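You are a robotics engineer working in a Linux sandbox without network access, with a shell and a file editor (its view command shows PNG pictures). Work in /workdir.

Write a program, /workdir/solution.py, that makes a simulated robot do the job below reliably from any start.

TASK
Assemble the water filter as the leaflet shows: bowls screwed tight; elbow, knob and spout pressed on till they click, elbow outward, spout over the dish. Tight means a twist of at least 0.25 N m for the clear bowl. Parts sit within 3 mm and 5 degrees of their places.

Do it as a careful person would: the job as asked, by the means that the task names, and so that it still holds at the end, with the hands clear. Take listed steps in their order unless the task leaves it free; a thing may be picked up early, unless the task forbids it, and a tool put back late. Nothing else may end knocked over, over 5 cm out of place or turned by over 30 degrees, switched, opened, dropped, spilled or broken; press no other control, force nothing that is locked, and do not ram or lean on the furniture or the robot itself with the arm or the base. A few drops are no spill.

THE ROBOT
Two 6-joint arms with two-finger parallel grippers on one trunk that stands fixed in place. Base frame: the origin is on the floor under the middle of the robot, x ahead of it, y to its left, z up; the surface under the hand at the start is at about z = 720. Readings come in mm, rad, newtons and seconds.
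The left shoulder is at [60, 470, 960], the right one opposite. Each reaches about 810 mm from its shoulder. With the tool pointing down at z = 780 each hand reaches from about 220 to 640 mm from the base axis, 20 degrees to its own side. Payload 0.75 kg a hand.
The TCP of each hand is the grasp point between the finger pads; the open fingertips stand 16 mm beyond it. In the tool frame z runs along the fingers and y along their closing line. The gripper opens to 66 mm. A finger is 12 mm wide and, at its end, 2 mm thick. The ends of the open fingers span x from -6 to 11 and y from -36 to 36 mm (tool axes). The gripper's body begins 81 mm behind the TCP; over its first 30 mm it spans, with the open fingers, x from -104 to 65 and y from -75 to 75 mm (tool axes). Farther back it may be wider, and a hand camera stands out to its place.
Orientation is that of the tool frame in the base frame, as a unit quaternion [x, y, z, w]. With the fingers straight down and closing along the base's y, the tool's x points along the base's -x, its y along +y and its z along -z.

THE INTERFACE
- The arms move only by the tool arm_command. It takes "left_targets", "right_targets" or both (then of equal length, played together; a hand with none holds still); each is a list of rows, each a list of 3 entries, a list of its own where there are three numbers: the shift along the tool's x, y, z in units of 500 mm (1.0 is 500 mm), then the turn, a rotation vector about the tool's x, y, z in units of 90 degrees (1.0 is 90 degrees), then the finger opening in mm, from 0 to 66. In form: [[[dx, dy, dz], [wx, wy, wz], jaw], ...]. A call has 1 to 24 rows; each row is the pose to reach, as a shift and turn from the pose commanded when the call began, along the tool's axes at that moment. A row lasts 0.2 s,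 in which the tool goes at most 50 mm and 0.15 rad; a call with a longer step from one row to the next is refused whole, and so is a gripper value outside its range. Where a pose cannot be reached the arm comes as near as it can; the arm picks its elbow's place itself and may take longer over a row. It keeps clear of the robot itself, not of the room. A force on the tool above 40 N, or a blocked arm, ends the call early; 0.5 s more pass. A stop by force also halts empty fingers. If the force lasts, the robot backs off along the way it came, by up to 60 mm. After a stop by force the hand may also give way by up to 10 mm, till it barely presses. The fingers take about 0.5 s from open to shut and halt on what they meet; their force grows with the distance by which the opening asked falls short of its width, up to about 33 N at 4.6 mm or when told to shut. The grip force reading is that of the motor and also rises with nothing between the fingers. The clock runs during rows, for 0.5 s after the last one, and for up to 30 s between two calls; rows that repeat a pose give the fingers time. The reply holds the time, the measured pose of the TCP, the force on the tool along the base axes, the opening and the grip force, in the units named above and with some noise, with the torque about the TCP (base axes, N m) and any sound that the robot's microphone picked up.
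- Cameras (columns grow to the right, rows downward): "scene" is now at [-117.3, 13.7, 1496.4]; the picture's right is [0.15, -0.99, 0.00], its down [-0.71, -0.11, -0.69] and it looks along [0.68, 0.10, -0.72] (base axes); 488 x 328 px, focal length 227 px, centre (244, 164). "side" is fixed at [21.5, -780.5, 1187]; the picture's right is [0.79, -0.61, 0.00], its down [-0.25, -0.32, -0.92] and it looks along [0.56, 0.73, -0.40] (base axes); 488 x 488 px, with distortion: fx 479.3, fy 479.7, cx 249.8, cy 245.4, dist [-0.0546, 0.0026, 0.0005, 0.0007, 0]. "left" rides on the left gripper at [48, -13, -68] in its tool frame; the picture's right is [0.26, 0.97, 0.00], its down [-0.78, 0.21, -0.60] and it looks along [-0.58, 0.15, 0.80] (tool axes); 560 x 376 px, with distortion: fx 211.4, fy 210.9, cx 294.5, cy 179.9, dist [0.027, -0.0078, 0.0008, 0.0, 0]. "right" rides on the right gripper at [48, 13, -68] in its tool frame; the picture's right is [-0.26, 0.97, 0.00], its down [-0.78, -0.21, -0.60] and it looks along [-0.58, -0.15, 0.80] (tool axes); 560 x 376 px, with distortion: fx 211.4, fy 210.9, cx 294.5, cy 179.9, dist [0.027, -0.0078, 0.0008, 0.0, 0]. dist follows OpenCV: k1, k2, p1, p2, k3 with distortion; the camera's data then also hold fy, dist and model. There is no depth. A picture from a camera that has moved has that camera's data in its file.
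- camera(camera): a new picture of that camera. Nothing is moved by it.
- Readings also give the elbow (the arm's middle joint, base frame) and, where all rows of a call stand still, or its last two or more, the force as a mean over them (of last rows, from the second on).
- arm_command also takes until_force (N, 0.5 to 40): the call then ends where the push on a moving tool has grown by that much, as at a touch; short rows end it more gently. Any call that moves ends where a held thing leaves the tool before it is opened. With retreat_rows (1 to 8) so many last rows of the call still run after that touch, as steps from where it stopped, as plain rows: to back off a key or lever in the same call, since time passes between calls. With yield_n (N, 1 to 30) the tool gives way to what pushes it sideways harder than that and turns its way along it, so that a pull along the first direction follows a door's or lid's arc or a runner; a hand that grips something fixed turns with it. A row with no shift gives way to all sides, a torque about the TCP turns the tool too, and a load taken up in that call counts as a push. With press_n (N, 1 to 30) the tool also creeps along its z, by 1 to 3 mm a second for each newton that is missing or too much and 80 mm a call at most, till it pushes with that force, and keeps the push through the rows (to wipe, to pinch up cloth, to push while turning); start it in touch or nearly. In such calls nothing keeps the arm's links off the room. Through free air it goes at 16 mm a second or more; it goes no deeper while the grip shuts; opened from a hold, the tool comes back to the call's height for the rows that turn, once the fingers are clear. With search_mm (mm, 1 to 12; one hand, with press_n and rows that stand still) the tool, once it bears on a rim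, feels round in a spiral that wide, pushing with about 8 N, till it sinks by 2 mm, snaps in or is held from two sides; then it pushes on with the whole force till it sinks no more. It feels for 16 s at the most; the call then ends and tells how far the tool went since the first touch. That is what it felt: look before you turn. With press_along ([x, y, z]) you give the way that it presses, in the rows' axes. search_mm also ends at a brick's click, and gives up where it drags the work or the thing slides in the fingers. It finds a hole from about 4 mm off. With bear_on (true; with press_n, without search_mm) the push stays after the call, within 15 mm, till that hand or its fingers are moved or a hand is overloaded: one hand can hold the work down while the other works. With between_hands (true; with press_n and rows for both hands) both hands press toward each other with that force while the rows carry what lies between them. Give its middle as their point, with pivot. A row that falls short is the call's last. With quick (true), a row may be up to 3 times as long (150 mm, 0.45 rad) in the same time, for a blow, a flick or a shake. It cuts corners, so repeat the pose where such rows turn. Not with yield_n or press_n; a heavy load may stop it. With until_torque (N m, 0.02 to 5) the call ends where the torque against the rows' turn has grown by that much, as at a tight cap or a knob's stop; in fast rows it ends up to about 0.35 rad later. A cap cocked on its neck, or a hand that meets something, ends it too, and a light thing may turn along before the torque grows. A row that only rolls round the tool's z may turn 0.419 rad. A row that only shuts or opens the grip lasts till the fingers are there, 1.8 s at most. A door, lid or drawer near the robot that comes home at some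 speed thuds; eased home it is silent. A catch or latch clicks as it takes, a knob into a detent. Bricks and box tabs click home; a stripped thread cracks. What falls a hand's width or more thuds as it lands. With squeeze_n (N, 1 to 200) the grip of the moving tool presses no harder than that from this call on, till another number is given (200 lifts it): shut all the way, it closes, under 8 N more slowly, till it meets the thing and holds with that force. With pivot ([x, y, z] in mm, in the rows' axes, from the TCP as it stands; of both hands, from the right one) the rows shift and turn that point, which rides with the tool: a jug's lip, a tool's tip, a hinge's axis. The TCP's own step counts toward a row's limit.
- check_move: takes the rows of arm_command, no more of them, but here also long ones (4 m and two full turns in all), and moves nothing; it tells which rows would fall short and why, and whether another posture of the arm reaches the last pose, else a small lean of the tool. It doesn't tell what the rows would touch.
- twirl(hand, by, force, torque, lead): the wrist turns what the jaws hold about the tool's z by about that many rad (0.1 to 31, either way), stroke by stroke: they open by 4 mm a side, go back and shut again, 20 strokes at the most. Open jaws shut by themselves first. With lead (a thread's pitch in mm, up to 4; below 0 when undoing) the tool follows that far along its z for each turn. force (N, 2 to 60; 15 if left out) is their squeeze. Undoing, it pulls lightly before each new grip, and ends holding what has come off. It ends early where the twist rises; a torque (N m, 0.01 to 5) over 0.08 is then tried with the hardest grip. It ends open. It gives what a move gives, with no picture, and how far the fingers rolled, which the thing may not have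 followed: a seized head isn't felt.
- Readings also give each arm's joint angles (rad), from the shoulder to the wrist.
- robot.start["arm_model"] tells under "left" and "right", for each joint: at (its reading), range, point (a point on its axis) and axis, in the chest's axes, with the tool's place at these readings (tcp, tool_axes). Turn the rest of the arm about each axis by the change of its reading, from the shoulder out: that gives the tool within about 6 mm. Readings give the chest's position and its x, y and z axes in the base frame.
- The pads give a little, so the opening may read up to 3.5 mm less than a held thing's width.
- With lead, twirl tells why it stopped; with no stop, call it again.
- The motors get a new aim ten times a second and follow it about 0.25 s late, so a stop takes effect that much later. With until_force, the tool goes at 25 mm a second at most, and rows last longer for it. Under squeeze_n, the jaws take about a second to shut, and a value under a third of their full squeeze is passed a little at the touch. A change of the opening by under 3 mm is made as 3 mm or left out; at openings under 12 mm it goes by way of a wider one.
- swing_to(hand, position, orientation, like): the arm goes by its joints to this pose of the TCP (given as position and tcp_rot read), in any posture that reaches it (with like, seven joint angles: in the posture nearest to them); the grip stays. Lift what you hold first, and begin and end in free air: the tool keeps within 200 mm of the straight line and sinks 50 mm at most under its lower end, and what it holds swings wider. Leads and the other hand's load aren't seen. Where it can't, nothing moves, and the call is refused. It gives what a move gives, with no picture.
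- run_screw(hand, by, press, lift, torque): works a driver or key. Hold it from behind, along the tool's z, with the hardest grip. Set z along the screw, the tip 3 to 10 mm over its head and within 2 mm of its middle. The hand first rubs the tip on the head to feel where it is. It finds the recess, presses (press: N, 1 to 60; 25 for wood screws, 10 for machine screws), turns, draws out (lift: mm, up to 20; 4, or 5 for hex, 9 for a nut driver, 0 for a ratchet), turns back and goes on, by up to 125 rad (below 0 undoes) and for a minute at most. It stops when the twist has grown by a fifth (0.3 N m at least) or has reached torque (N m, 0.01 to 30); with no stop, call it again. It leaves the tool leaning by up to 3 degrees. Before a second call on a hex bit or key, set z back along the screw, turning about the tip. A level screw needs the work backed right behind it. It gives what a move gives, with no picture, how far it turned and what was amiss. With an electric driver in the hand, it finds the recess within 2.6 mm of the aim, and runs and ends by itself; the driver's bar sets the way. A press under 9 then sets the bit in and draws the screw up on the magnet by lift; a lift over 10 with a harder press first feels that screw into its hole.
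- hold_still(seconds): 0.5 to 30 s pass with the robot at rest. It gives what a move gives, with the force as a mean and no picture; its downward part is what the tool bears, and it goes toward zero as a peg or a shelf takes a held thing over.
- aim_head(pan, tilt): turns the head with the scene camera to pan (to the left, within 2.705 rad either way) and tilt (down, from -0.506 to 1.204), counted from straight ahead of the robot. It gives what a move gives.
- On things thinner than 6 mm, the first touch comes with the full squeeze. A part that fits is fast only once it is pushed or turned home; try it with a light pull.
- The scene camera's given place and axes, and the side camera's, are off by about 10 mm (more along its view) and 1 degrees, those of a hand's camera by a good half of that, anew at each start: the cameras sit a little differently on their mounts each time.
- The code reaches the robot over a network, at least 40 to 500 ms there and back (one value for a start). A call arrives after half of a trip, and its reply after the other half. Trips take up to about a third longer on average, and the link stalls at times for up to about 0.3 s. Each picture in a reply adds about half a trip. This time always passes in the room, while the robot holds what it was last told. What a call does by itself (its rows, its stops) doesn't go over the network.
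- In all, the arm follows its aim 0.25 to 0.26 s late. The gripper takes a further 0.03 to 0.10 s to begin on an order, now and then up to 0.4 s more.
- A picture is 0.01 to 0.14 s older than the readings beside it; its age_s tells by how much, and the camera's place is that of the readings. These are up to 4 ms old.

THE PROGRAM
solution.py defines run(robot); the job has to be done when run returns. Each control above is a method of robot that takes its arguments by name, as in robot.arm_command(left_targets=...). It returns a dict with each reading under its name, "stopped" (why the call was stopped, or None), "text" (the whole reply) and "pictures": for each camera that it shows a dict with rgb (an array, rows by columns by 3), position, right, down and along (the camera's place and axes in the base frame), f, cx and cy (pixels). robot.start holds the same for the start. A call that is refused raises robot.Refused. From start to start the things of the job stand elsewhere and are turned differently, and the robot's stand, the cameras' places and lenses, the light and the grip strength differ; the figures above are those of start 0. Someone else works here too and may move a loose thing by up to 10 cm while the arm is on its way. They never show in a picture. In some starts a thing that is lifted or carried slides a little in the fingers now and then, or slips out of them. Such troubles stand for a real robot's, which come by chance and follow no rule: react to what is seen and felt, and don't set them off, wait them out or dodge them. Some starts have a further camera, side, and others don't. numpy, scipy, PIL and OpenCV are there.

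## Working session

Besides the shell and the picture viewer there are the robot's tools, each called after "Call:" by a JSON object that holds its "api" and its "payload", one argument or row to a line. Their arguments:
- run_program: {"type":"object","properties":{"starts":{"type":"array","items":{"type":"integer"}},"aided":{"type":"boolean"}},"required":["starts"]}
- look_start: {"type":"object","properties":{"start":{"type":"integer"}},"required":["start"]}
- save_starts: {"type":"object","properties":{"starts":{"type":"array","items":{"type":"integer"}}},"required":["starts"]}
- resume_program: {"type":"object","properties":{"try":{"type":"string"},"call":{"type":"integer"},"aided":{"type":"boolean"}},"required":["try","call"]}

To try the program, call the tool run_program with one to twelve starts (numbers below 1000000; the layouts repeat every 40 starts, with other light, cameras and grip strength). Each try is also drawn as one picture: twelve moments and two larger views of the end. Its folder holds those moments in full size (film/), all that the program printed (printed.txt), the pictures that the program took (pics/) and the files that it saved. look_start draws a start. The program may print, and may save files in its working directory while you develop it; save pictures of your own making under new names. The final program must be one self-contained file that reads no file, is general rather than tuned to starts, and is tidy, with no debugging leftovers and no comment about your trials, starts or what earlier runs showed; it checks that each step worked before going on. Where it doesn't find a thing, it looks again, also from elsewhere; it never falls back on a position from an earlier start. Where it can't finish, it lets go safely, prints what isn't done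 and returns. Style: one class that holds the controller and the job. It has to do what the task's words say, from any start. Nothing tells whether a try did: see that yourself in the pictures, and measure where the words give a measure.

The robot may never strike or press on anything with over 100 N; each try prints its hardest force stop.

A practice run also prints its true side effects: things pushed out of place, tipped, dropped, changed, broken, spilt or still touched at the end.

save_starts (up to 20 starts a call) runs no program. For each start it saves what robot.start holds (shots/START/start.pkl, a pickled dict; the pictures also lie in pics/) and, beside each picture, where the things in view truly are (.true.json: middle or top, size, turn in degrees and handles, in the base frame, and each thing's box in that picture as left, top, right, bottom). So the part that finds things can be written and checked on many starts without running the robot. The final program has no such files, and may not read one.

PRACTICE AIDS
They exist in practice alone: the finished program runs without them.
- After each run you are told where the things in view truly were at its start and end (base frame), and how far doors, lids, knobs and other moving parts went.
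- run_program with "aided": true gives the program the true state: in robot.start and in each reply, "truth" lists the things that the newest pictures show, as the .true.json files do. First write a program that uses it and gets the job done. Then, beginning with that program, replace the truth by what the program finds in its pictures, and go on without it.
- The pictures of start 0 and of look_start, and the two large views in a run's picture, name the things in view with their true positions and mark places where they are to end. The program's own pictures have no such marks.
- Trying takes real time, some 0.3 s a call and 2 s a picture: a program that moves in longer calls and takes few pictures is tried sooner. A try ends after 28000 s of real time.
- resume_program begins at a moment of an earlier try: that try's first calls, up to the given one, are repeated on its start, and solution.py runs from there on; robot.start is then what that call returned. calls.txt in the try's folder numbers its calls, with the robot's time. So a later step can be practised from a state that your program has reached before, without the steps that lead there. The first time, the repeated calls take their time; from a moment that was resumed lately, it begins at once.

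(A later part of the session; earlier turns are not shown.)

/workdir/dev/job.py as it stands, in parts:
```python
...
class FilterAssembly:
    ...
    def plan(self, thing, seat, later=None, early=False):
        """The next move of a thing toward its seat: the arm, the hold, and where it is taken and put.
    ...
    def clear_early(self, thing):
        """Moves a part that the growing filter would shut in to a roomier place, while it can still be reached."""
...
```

```bash
cd /workdir
for s in 41 42 47; do echo "== $s"; awk '/checkpoint step 13/{f=1} f' runs/031_start$s/log.txt | grep -vE "settled|base |no hand" | cut -c1-150 | head -32; done
```

```text
== 41
#766 checkpoint step 13
#766 move spout right 6.67 2.52 14.58 80.00 9 False
#768 close spout 0.56 101 [-1.06 3.4 -0.36 1.67 0.53 -1.62]
#770 close spout 0.54 97 [-0.09 0.56 -0.09 0.17 0.07 0.70]
#773 gripped [8.1] [33.4]
#775 held spout 0.53 73 [-1.02 -0.36 0.72 -0.01 0.49 1.04] [8.1]
#778 held spout 0.67 99 [3.4 -5.2 0.75 -2.47 -1.72 -1.45] [8.1]
#783 lowered spout [-0.38 -1.13 14.8 -0.69 -0.35 0.32] [-4.5 -3.0 5.0] None
#784 lowered spout [1.80 -3.7 13.8 -0.85 0.63 0.51] [-1.50 -0.40 4.1] None
#788 held spout 0.49 75 [1.73 -7.3 0.93 -3.5 -0.84 1.88] [8.1]
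#793 lowered spout [3.4 0.61 -0.03 0.21 -0.68 -0.19] [-1.90 -0.60 1.00] None
#796 move spout right 1.55 1.55 49.50 50.00 9 True
#798 close spout 0.23 40 [-2.47 -0.38 -0.22 0.56 1.82 -2.09]
#798 trouble the spout is not where it was
#858 found spout 0.69 0.54 0.43 [926.4 -485.1 724.8 -0.13 2.23 -2.07]
== 42
#731 checkpoint step 13
#731 move spout right 7.57 4.30 11.94 80.00 9 False
#734 close spout 0.59 64 [2.55 -1.17 0.81 -0.47 -1.35 -1.18]
#736 close spout 0.62 37 [-0.09 -3.6 -0.53 -2.14 -0.05 -0.16]
#739 gripped [8.2] [28.0]
#741 held spout 0.67 49 [-2.28 -2.29 1.81 -2.08 1.21 -3.5] [8.2]
#744 held spout 0.53 39 [-0.34 0.08 -0.07 -0.11 0.17 -0.41] [8.2]
#748 lowered spout [-1.75 -1.02 15.1 -0.41 0.44 -0.03] [-3.4 -1.30 6.1] None
#749 lowered spout [-2.04 -8.3 7.2 0.30 4.4 -0.81] [-0.30 -0.60 0.70] stopped in row 6 (right hand): it sank and bears again, or is held from two side
#753 held spout 0.53 39 [0.25 -0.24 3.4 -0.04 -0.14 0.75] [8.2]
#759 lowered spout [0.43 -1.81 18.6 -1.17 -0.39 -0.02] [-4.3 -1.00 5.7] None
#760 trouble stopped in row 6 (right hand): the held thing left the tool; the commanded pose is now the measured one
#763 trouble there is no free way for the arm
#818 found spout 0.73 0.62 0.43 [941.4 -616.6 727.9 -0.06 2.21 -2.17]
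== 47
#721 checkpoint step 13
#721 move spout right 9.68 1.84 8.76 2.50 20 False
#723 close spout 0.70 62 [-1.45 -5.6 7.0 0.39 1.06 3.6]
#725 close spout 0.55 46 [1.60 0.88 0.05 0.06 -0.57 -0.27]
#728 gripped [20.4] [32.5]
#730 held spout 0.50 60 [-0.04 -0.32 2.46 1.68 -0.99 0.82] [20.4]
#732 held spout 0.76 90 [-0.29 0.38 -0.78 0.20 0.21 0.75] [20.4]
#739 move spout right 4.87 1.61 27.81 65.00 9 False
#741 close spout 0.69 80 [-3.1 -8.5 -5.6 3.2 1.26 1.37]
#743 close spout 0.64 75 [1.35 0.89 -1.23 -1.21 -0.74 -1.57]
#751 gripped [8.4] [32.8]
#753 held spout 0.69 68 [0.19 1.22 -2.55 -1.55 -0.77 -0.90] [8.1]
#756 held spout 0.56 55 [-0.47 1.83 0.30 0.51 0.39 -0.47] [8.1]
#765 lowered spout [-2.31 -0.09 14.9 0.27 0.38 -0.34] [-4.7 -1.70 1.50] None
#766 lowered spout [-2.96 -3.1 0.93 -0.31 0.51 0.01] [-1.90 -1.00 1.00] stopped in row 6 (right hand): it sank and bears again, or is held from two si
#769 move spout right 0.77 0.77 50.50 50.00 9 True
#772 close spout 0.66 62 [-0.34 -3.5 0.04 -1.20 -1.01 4.0]
#774 close spout 0.79 60 [-0.02 -0.08 0.22 2.69 -1.02 -0.03]
#777 gripped [8.1] [32.8]
#779 held spout 0.68 26 [0.22 -1.69 0.10 -2.99 0.37 0.97] [8.1]
#781 held spout 0.66 25 [0.20 0.28 0.02 0.23 -0.16 0.01] [8.1]
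#786 lowered spout [-1.08 0.10 14.4 0.08 0.82 0.06] [-1.60 -2.50 7.7] None
#787 lowered spout [-9.1 -7.0 14.1 -0.28 0.76 0.77] [-6.1 -3.1 4.4] None
#791 held spout 0.48 15 [0.06 -3.1 0.09 -2.44 -0.69 1.50] [7.8]
#799 lowered spout [0.31 -0.26 3.9 0.25 -0.27 0.39] [-1.50 -1.70 0.30] None
#800 push 10 [-1.50 -0.40 9.9] [438.4 -123.7 799.0] False None
#801 push 18 [-0.50 0.50 14.2] [436.2 -122.4 792.3] False None
#802 push 24 [-2.90 1.50 25.5] [435.2 -120.6 790.9] False None
#803 push 29 [-5.5 0.20 29.5] [433.6 -118.6 789.9] False None
#804 push 33 [-3.6 -0.20 35.7] [433.3 -118.2 789.7] False None
#805 push 35 [-6.1 -2.00 39.4] [433.4 -118.2 789.6] False None
#810 inspect spout 0.27 29 [-0.05 -0.06 0.36 0.49 0.52 0.00]
```

```bash
cd /workdir && for s in 45 48; do echo "== $s"; awk '/checkpoint step 13/{f=1} f' runs/031_start$s/log.txt | grep -vE "settled|base |no hand|nowhere" | cut -c1-150 | head -50; done
```

```text
== 45
#975 checkpoint step 13
#975 move spout right 6.64 3.40 42.80 50.00 9 False
#978 close spout 0.67 81 [0.05 -3.9 -2.65 3.2 -0.81 0.86]
#980 close spout 0.71 82 [-0.48 -0.47 -1.61 -0.07 -0.30 1.84]
#984 trouble stopped in row 1 (right hand): the force on the tool passed its limit at 43 N (the readings are from after the stop); the commanded pose 
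#1003 found spout 1.19 0.79 0.81 [479.6 -443.8 730.0 1.35 -1.06 -1.02]
#1003 move spout right 9.13 1.35 2.79 2.50 9 False
#1005 close spout 0.74 58 [0.10 -5.5 -2.81 4.9 0.59 0.34]
#1007 close spout 0.74 53 [0.17 3.1 -1.12 3.4 0.29 0.05]
#1012 trouble stopped in row 1 (right hand): the force on the tool passed its limit at 46 N (the readings are from after the stop); the commanded pose
#1031 found spout 1.14 0.78 0.77 [479.2 -443.4 730.2 1.35 -1.04 -1.04]
#1031 move spout right 8.89 5.64 41.53 50.00 20 False
#1034 close spout 0.87 58 [1.64 -3.0 -8.3 2.37 -0.82 0.01]
#1036 close spout 0.79 53 [0.06 2.37 0.46 0.85 0.37 0.03]
#1039 gripped [19.7] [33.6]
#1041 held spout 0.45 22 [0.13 0.56 0.73 1.90 0.09 0.03] [19.7]
#1044 held spout 0.55 27 [-0.12 -0.23 0.34 0.60 0.43 -0.38] [19.6]
#1048 lowered spout [0.43 -1.51 9.6 -0.55 -0.29 0.04] [-7.4 -4.6 8.5] None
#1049 lowered spout [6.9 -1.97 -4.9 -0.83 0.99 0.23] [3.3 0.90 2.30] stopped in row 6 (right hand): it sank and bears again, or is held from two sides
#1052 move spout right 0.81 0.81 51.21 50.00 9 True
#1054 close spout 0.60 90 [0.26 -2.31 3.4 -1.94 -0.36 -0.00]
#1056 close spout 0.53 61 [0.16 0.03 -0.12 0.07 -0.12 0.52]
#1064 gripped [8.3] [33.1]
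#1066 held spout 0.45 25 [0.11 -1.26 -0.35 -0.61 -0.19 0.43] [8.3]
#1068 held spout 0.47 25 [-1.36 -1.11 -0.61 -0.05 0.57 -0.35] [8.2]
#1074 lowered spout [-0.01 -0.99 11.1 -0.64 0.17 -0.15] [-2.20 -3.6 4.3] None
#1075 lowered spout [-9.7 -12.8 10.0 -1.01 0.14 0.57] [-6.5 -2.70 5.7] None
#1079 held spout 0.48 26 [2.51 1.82 0.18 1.11 -1.61 0.72] [8.2]
#1084 lowered spout [0.75 -0.23 10.9 -0.58 -0.05 -0.41] [-1.50 -0.70 7.1] None
#1085 lowered spout [8.6 2.01 10.1 -0.86 0.83 -0.29] [2.10 2.10 3.1] None
#1089 held spout 0.55 34 [2.02 -0.55 0.12 -0.99 -1.03 1.08] [8.2]
#1096 lowered spout [-1.64 -0.28 10.6 -0.50 -0.03 -0.76] [-4.6 -2.60 6.1] None
#1097 lowered spout [-10.1 -5.6 10.4 -0.22 0.07 -0.36] [-5.7 -3.2 4.3] None
#1099 trouble the spout does not go into its seat
== 48
#865 checkpoint step 13
```

```bash
cd /workdir && python3 dev/zoom.py 370 0.4 4 '031_start41:^(770 |775 |778 held|788 held|798 )' '031_start42:^(736|744 held)' '031_start47:^(756 held|774|781 held)' '031_start45:^(980|1044 held)'
```

```text
(no output)
```

View /workdir/tmp/s.png

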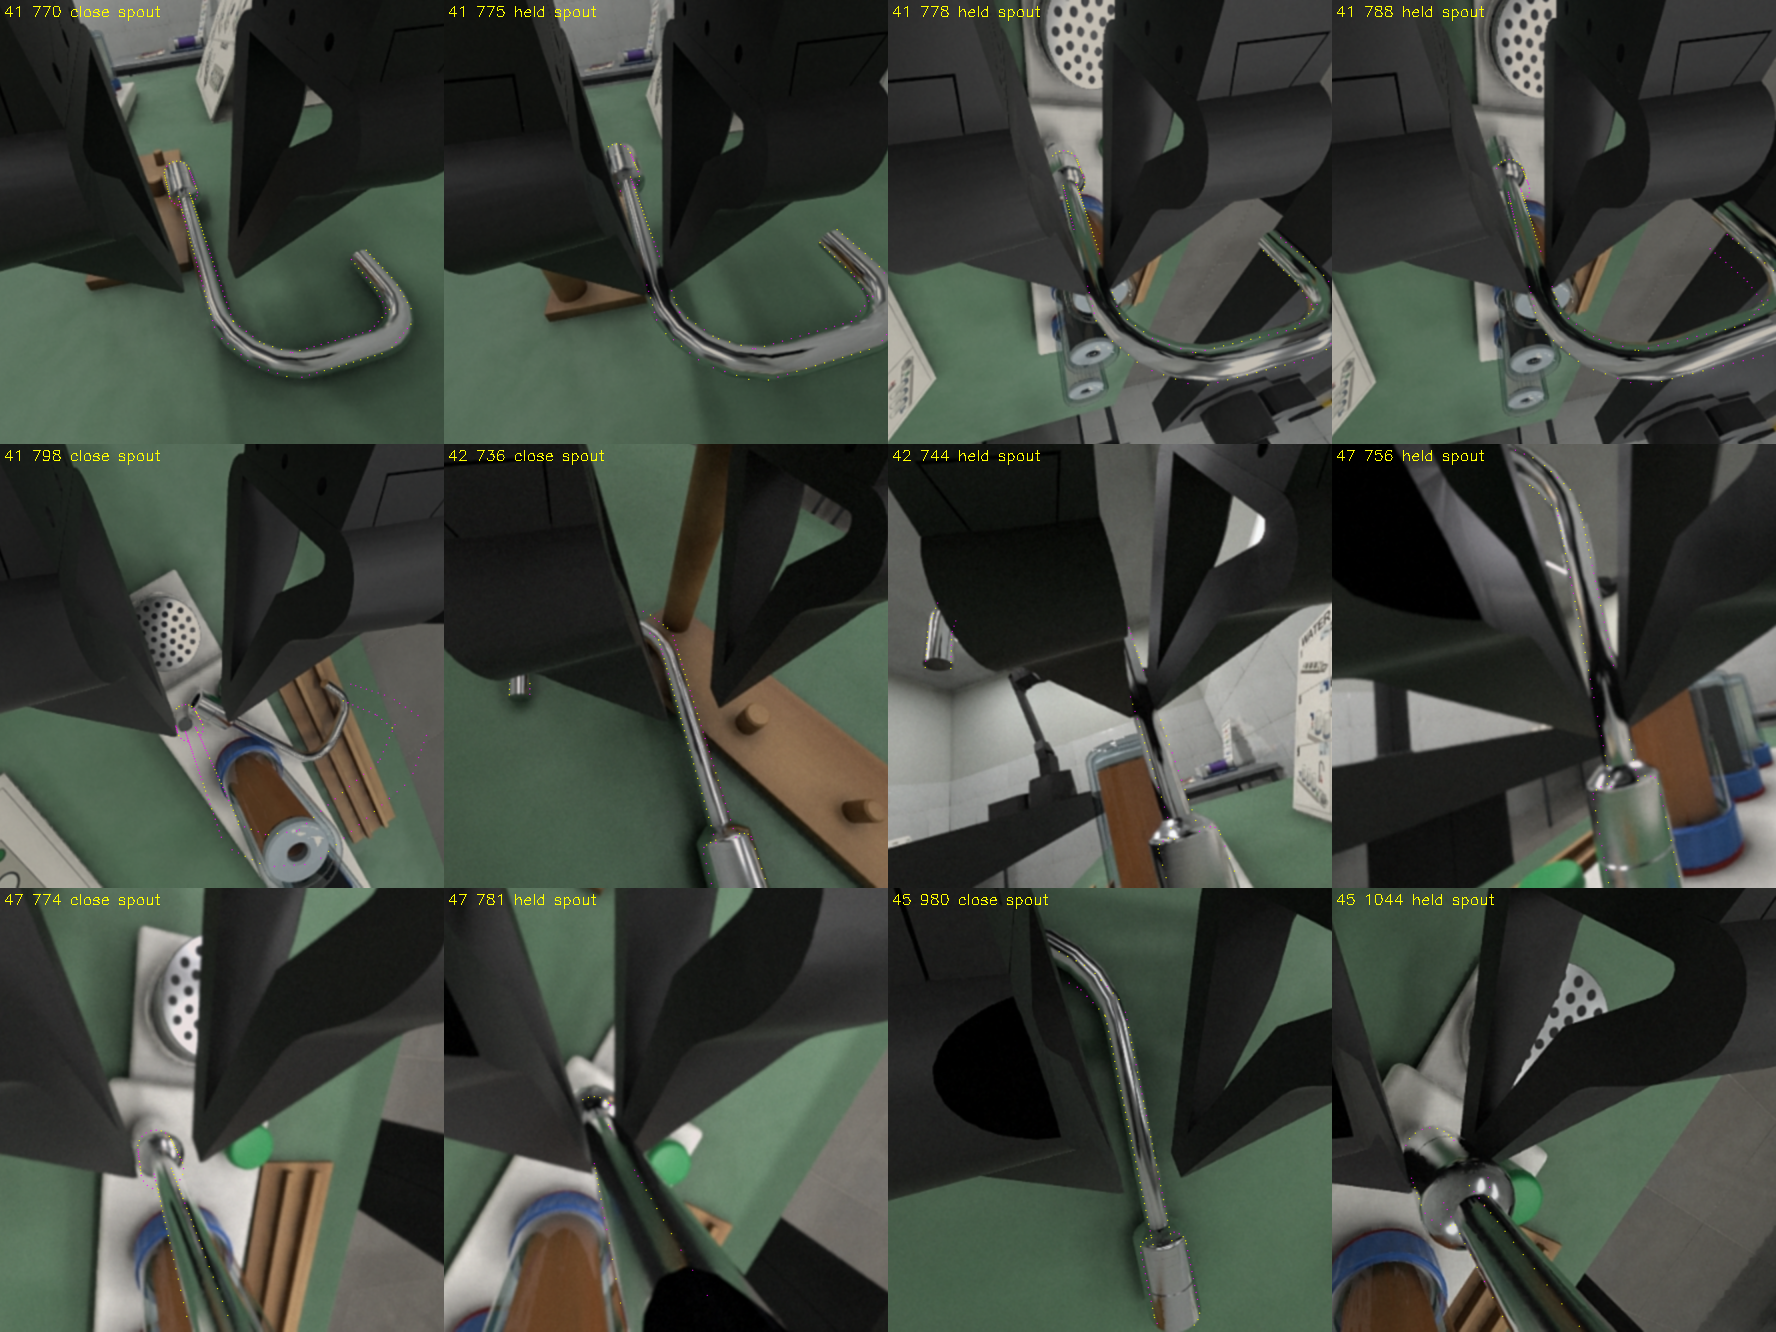

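```bash
cd /workdir && for s in 41 42 45 47 48; do echo "== $s"; grep -E "(move|lowered|inspect) (elbow|knob)|push " runs/031_start$s/log.txt | awk '/push/{p=$0;next} {if(p)print p; p=""; print}' | cut -c1-105 | sed 's/stopped in.*//' | head -14; done; grep -c wipe runs/031*/log.txt
```

```text
== 41
#627 move elbow right 15.30 4.31 26.77 25.16 34 False
#647 move elbow left 7.83 4.73 32.15 60.00 36 False
#668 move elbow left 0.58 0.58 10.21 10.00 19 True
#685 lowered elbow [-1.12 -1.45 11.5 -0.08 -0.32 0.18] [-1.80 -0.40 0.80] None
#686 lowered elbow [-0.91 -1.17 0.07 -1.71 -0.12 1.16] [6.3 2.80 8.1] None
#689 push 24 [4.7 6.0 22.8] [417.1 255.0 779.6] True None
#694 inspect elbow 0.90 92 [-0.47 0.09 -0.96 -0.26 -0.55 1.11]
#694 move knob right 1.55 1.55 9.80 10.00 28 True
#711 lowered knob [-1.41 -0.48 7.7 0.06 0.36 0.06] [1.50 2.50 2.10] None
#712 lowered knob [-0.75 -1.06 -1.03 -0.06 -0.86 -0.67] [2.70 -1.60 7.4] None
#714 push 18 [2.00 -2.40 17.1] [391.9 -59.7 764.6] True None
#719 inspect knob 0.97 58 [0.14 0.62 -1.97 -0.38 0.02 -0.00]
== 42
#593 move elbow right 13.08 4.98 33.49 60.00 36 False
#614 move elbow right 5.59 2.34 29.57 30.00 36 False
#632 move elbow left 0.74 0.74 9.72 10.00 19 True
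#652 lowered elbow [-2.10 -2.06 13.7 -0.76 0.45 0.32] [0.20 1.80 11.8] None
#653 lowered elbow [-0.11 0.00 0.31 -0.97 0.93 -0.05] [-1.00 0.70 3.2] 
#656 push 24 [0.40 1.10 24.0] [419.1 104.4 775.6] True None
#661 inspect elbow 0.85 92 [-0.68 0.00 -1.21 -0.19 -0.58 0.82]
#661 move knob right 2.06 2.06 20.06 20.00 28 True
#681 lowered knob [1.65 0.67 12.4 0.07 -0.14 0.09] [-4.2 -4.2 11.9] None
#682 lowered knob [1.96 1.36 -0.10 0.15 -1.17 0.71] [-1.50 -1.10 5.0] 
#684 push 18 [-0.40 1.30 16.0] [398.5 -203.9 766.6] True None
#689 inspect knob 1.00 62 [0.09 0.21 -1.18 -0.10 0.05 4.6]
== 45
#94 move elbow right 17.49 5.74 14.99 13.90 36 False
#854 move elbow right 10.54 7.26 32.13 60.00 36 False
#875 move elbow left 0.78 0.78 29.64 30.00 19 True
#893 lowered elbow [-1.48 -2.22 14.7 0.02 0.26 -0.42] [-4.2 3.9 7.9] None
#894 lowered elbow [-2.25 0.18 0.97 -1.53 0.99 0.75] [0.00 0.70 1.40] 
#896 push 18 [-1.40 1.90 19.7] [464.6 106.0 777.2] True None
#901 inspect elbow 0.83 91 [-0.68 0.12 -0.77 -0.15 -0.24 0.02]
#901 move knob right 1.25 1.25 0.49 0.00 28 True
#921 lowered knob [-0.65 0.11 7.5 0.16 -0.13 0.08] [-0.10 -0.60 1.40] None
#922 lowered knob [-0.07 0.52 0.03 -0.48 1.16 -0.39] [-0.20 -1.60 5.6] None
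#924 push 18 [-2.60 -2.60 21.0] [429.4 -211.2 765.6] True None
#929 inspect knob 0.97 58 [-0.70 0.36 -1.43 -0.37 -0.43 -0.00]
== 47
#93 move elbow right 16.81 4.17 10.60 10.43 34 False
#602 move elbow left 6.39 3.33 31.26 60.00 36 False
#625 move elbow left 0.53 0.53 10.37 10.00 19 True
#643 lowered elbow [-1.83 -1.64 12.0 -0.04 0.47 0.23] [-5.2 2.70 9.8] None
#644 lowered elbow [-1.15 -1.70 0.10 -1.39 1.39 0.00] [-0.50 -0.20 2.50] 
#646 push 18 [-0.30 -0.60 20.8] [421.8 197.0 779.6] True None
#651 inspect elbow 0.91 92 [-0.33 0.02 -0.64 -0.19 -0.55 0.46]
#651 move knob left 4.13 4.13 40.02 40.00 28 True
#668 lowered knob [0.12 0.97 4.8 -0.21 -0.58 -0.46] [-1.60 4.1 1.90] None
#671 push 24 [0.00 1.60 23.9] [381.5 -113.7 767.9] True None
#676 inspect knob 0.98 60 [0.05 0.68 -0.89 -0.22 0.22 0.00]
== 48
#93 move elbow right 15.77 3.17 2.43 2.83 36 False
#730 move elbow right 12.78 3.85 47.33 45.00 36 False
#750 move elbow left 6.41 6.41 45.19 45.00 36 True
#774 lowered elbow [0.08 -1.91 11.2 -0.71 0.22 0.05] [-1.40 1.00 5.5] None
#775 lowered elbow [0.01 -0.48 -0.71 -1.33 0.44 0.32] [5.9 -1.60 4.2] None
#777 push 18 [5.2 0.70 16.8] [511.9 161.2 781.6] True None
#782 inspect elbow 1.00 113 [-0.35 -0.22 -1.08 0.05 0.19 -5.6]
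#789 inspect elbow 0.94 303 [-0.18 0.25 -0.71 -0.03 -0.35 -1.58]
#789 move knob right 1.40 1.40 10.36 10.00 28 True
#809 lowered knob [1.14 0.30 11.3 -0.10 0.18 -0.34] [-4.7 -3.1 8.9] None
#810 lowered knob [0.55 0.55 -0.84 -0.00 0.06 -0.25] [-1.90 -0.70 0.70] 
#812 push 18 [-0.10 -0.50 18.3] [494.5 -160.0 766.6] True None
#817 inspect knob 0.95 40 [-0.32 0.51 -2.47 -0.27 -0.29 0.40]
#823 inspect knob 0.99 153 [-0.61 0.36 -1.74 -0.18 -0.65 -4.9]
runs/031_start41/log.txt:0
runs/031_start42/log.txt:0
runs/031_start45/log.txt:2
runs/031_start46/log.txt:2
runs/031_start47/log.txt:0
runs/031_start48/log.txt:0
```

```bash
cd /workdir && wc -l dev/src/*.py && cat dev/build.py && cat harness.py
```

```text
  156 dev/src/a_geo.py
  310 dev/src/b_vis.py
  220 dev/src/c_models.py
  313 dev/src/d_robot.py
   98 dev/src/e_find.py
  221 dev/src/f_plan.py
  318 dev/src/g_handle.py
 1636 total
import glob,sys
def text(): return ''.join(open(f).read() for f in sorted(glob.glob('/workdir/dev/src/*.py')))
if __name__=='__main__':
    open('/workdir/dev/job.py','w').write(text()); compile(text(),'job.py','exec'); print(text().count('\n'),'lines')cat: harness.py: No such file or directory
```

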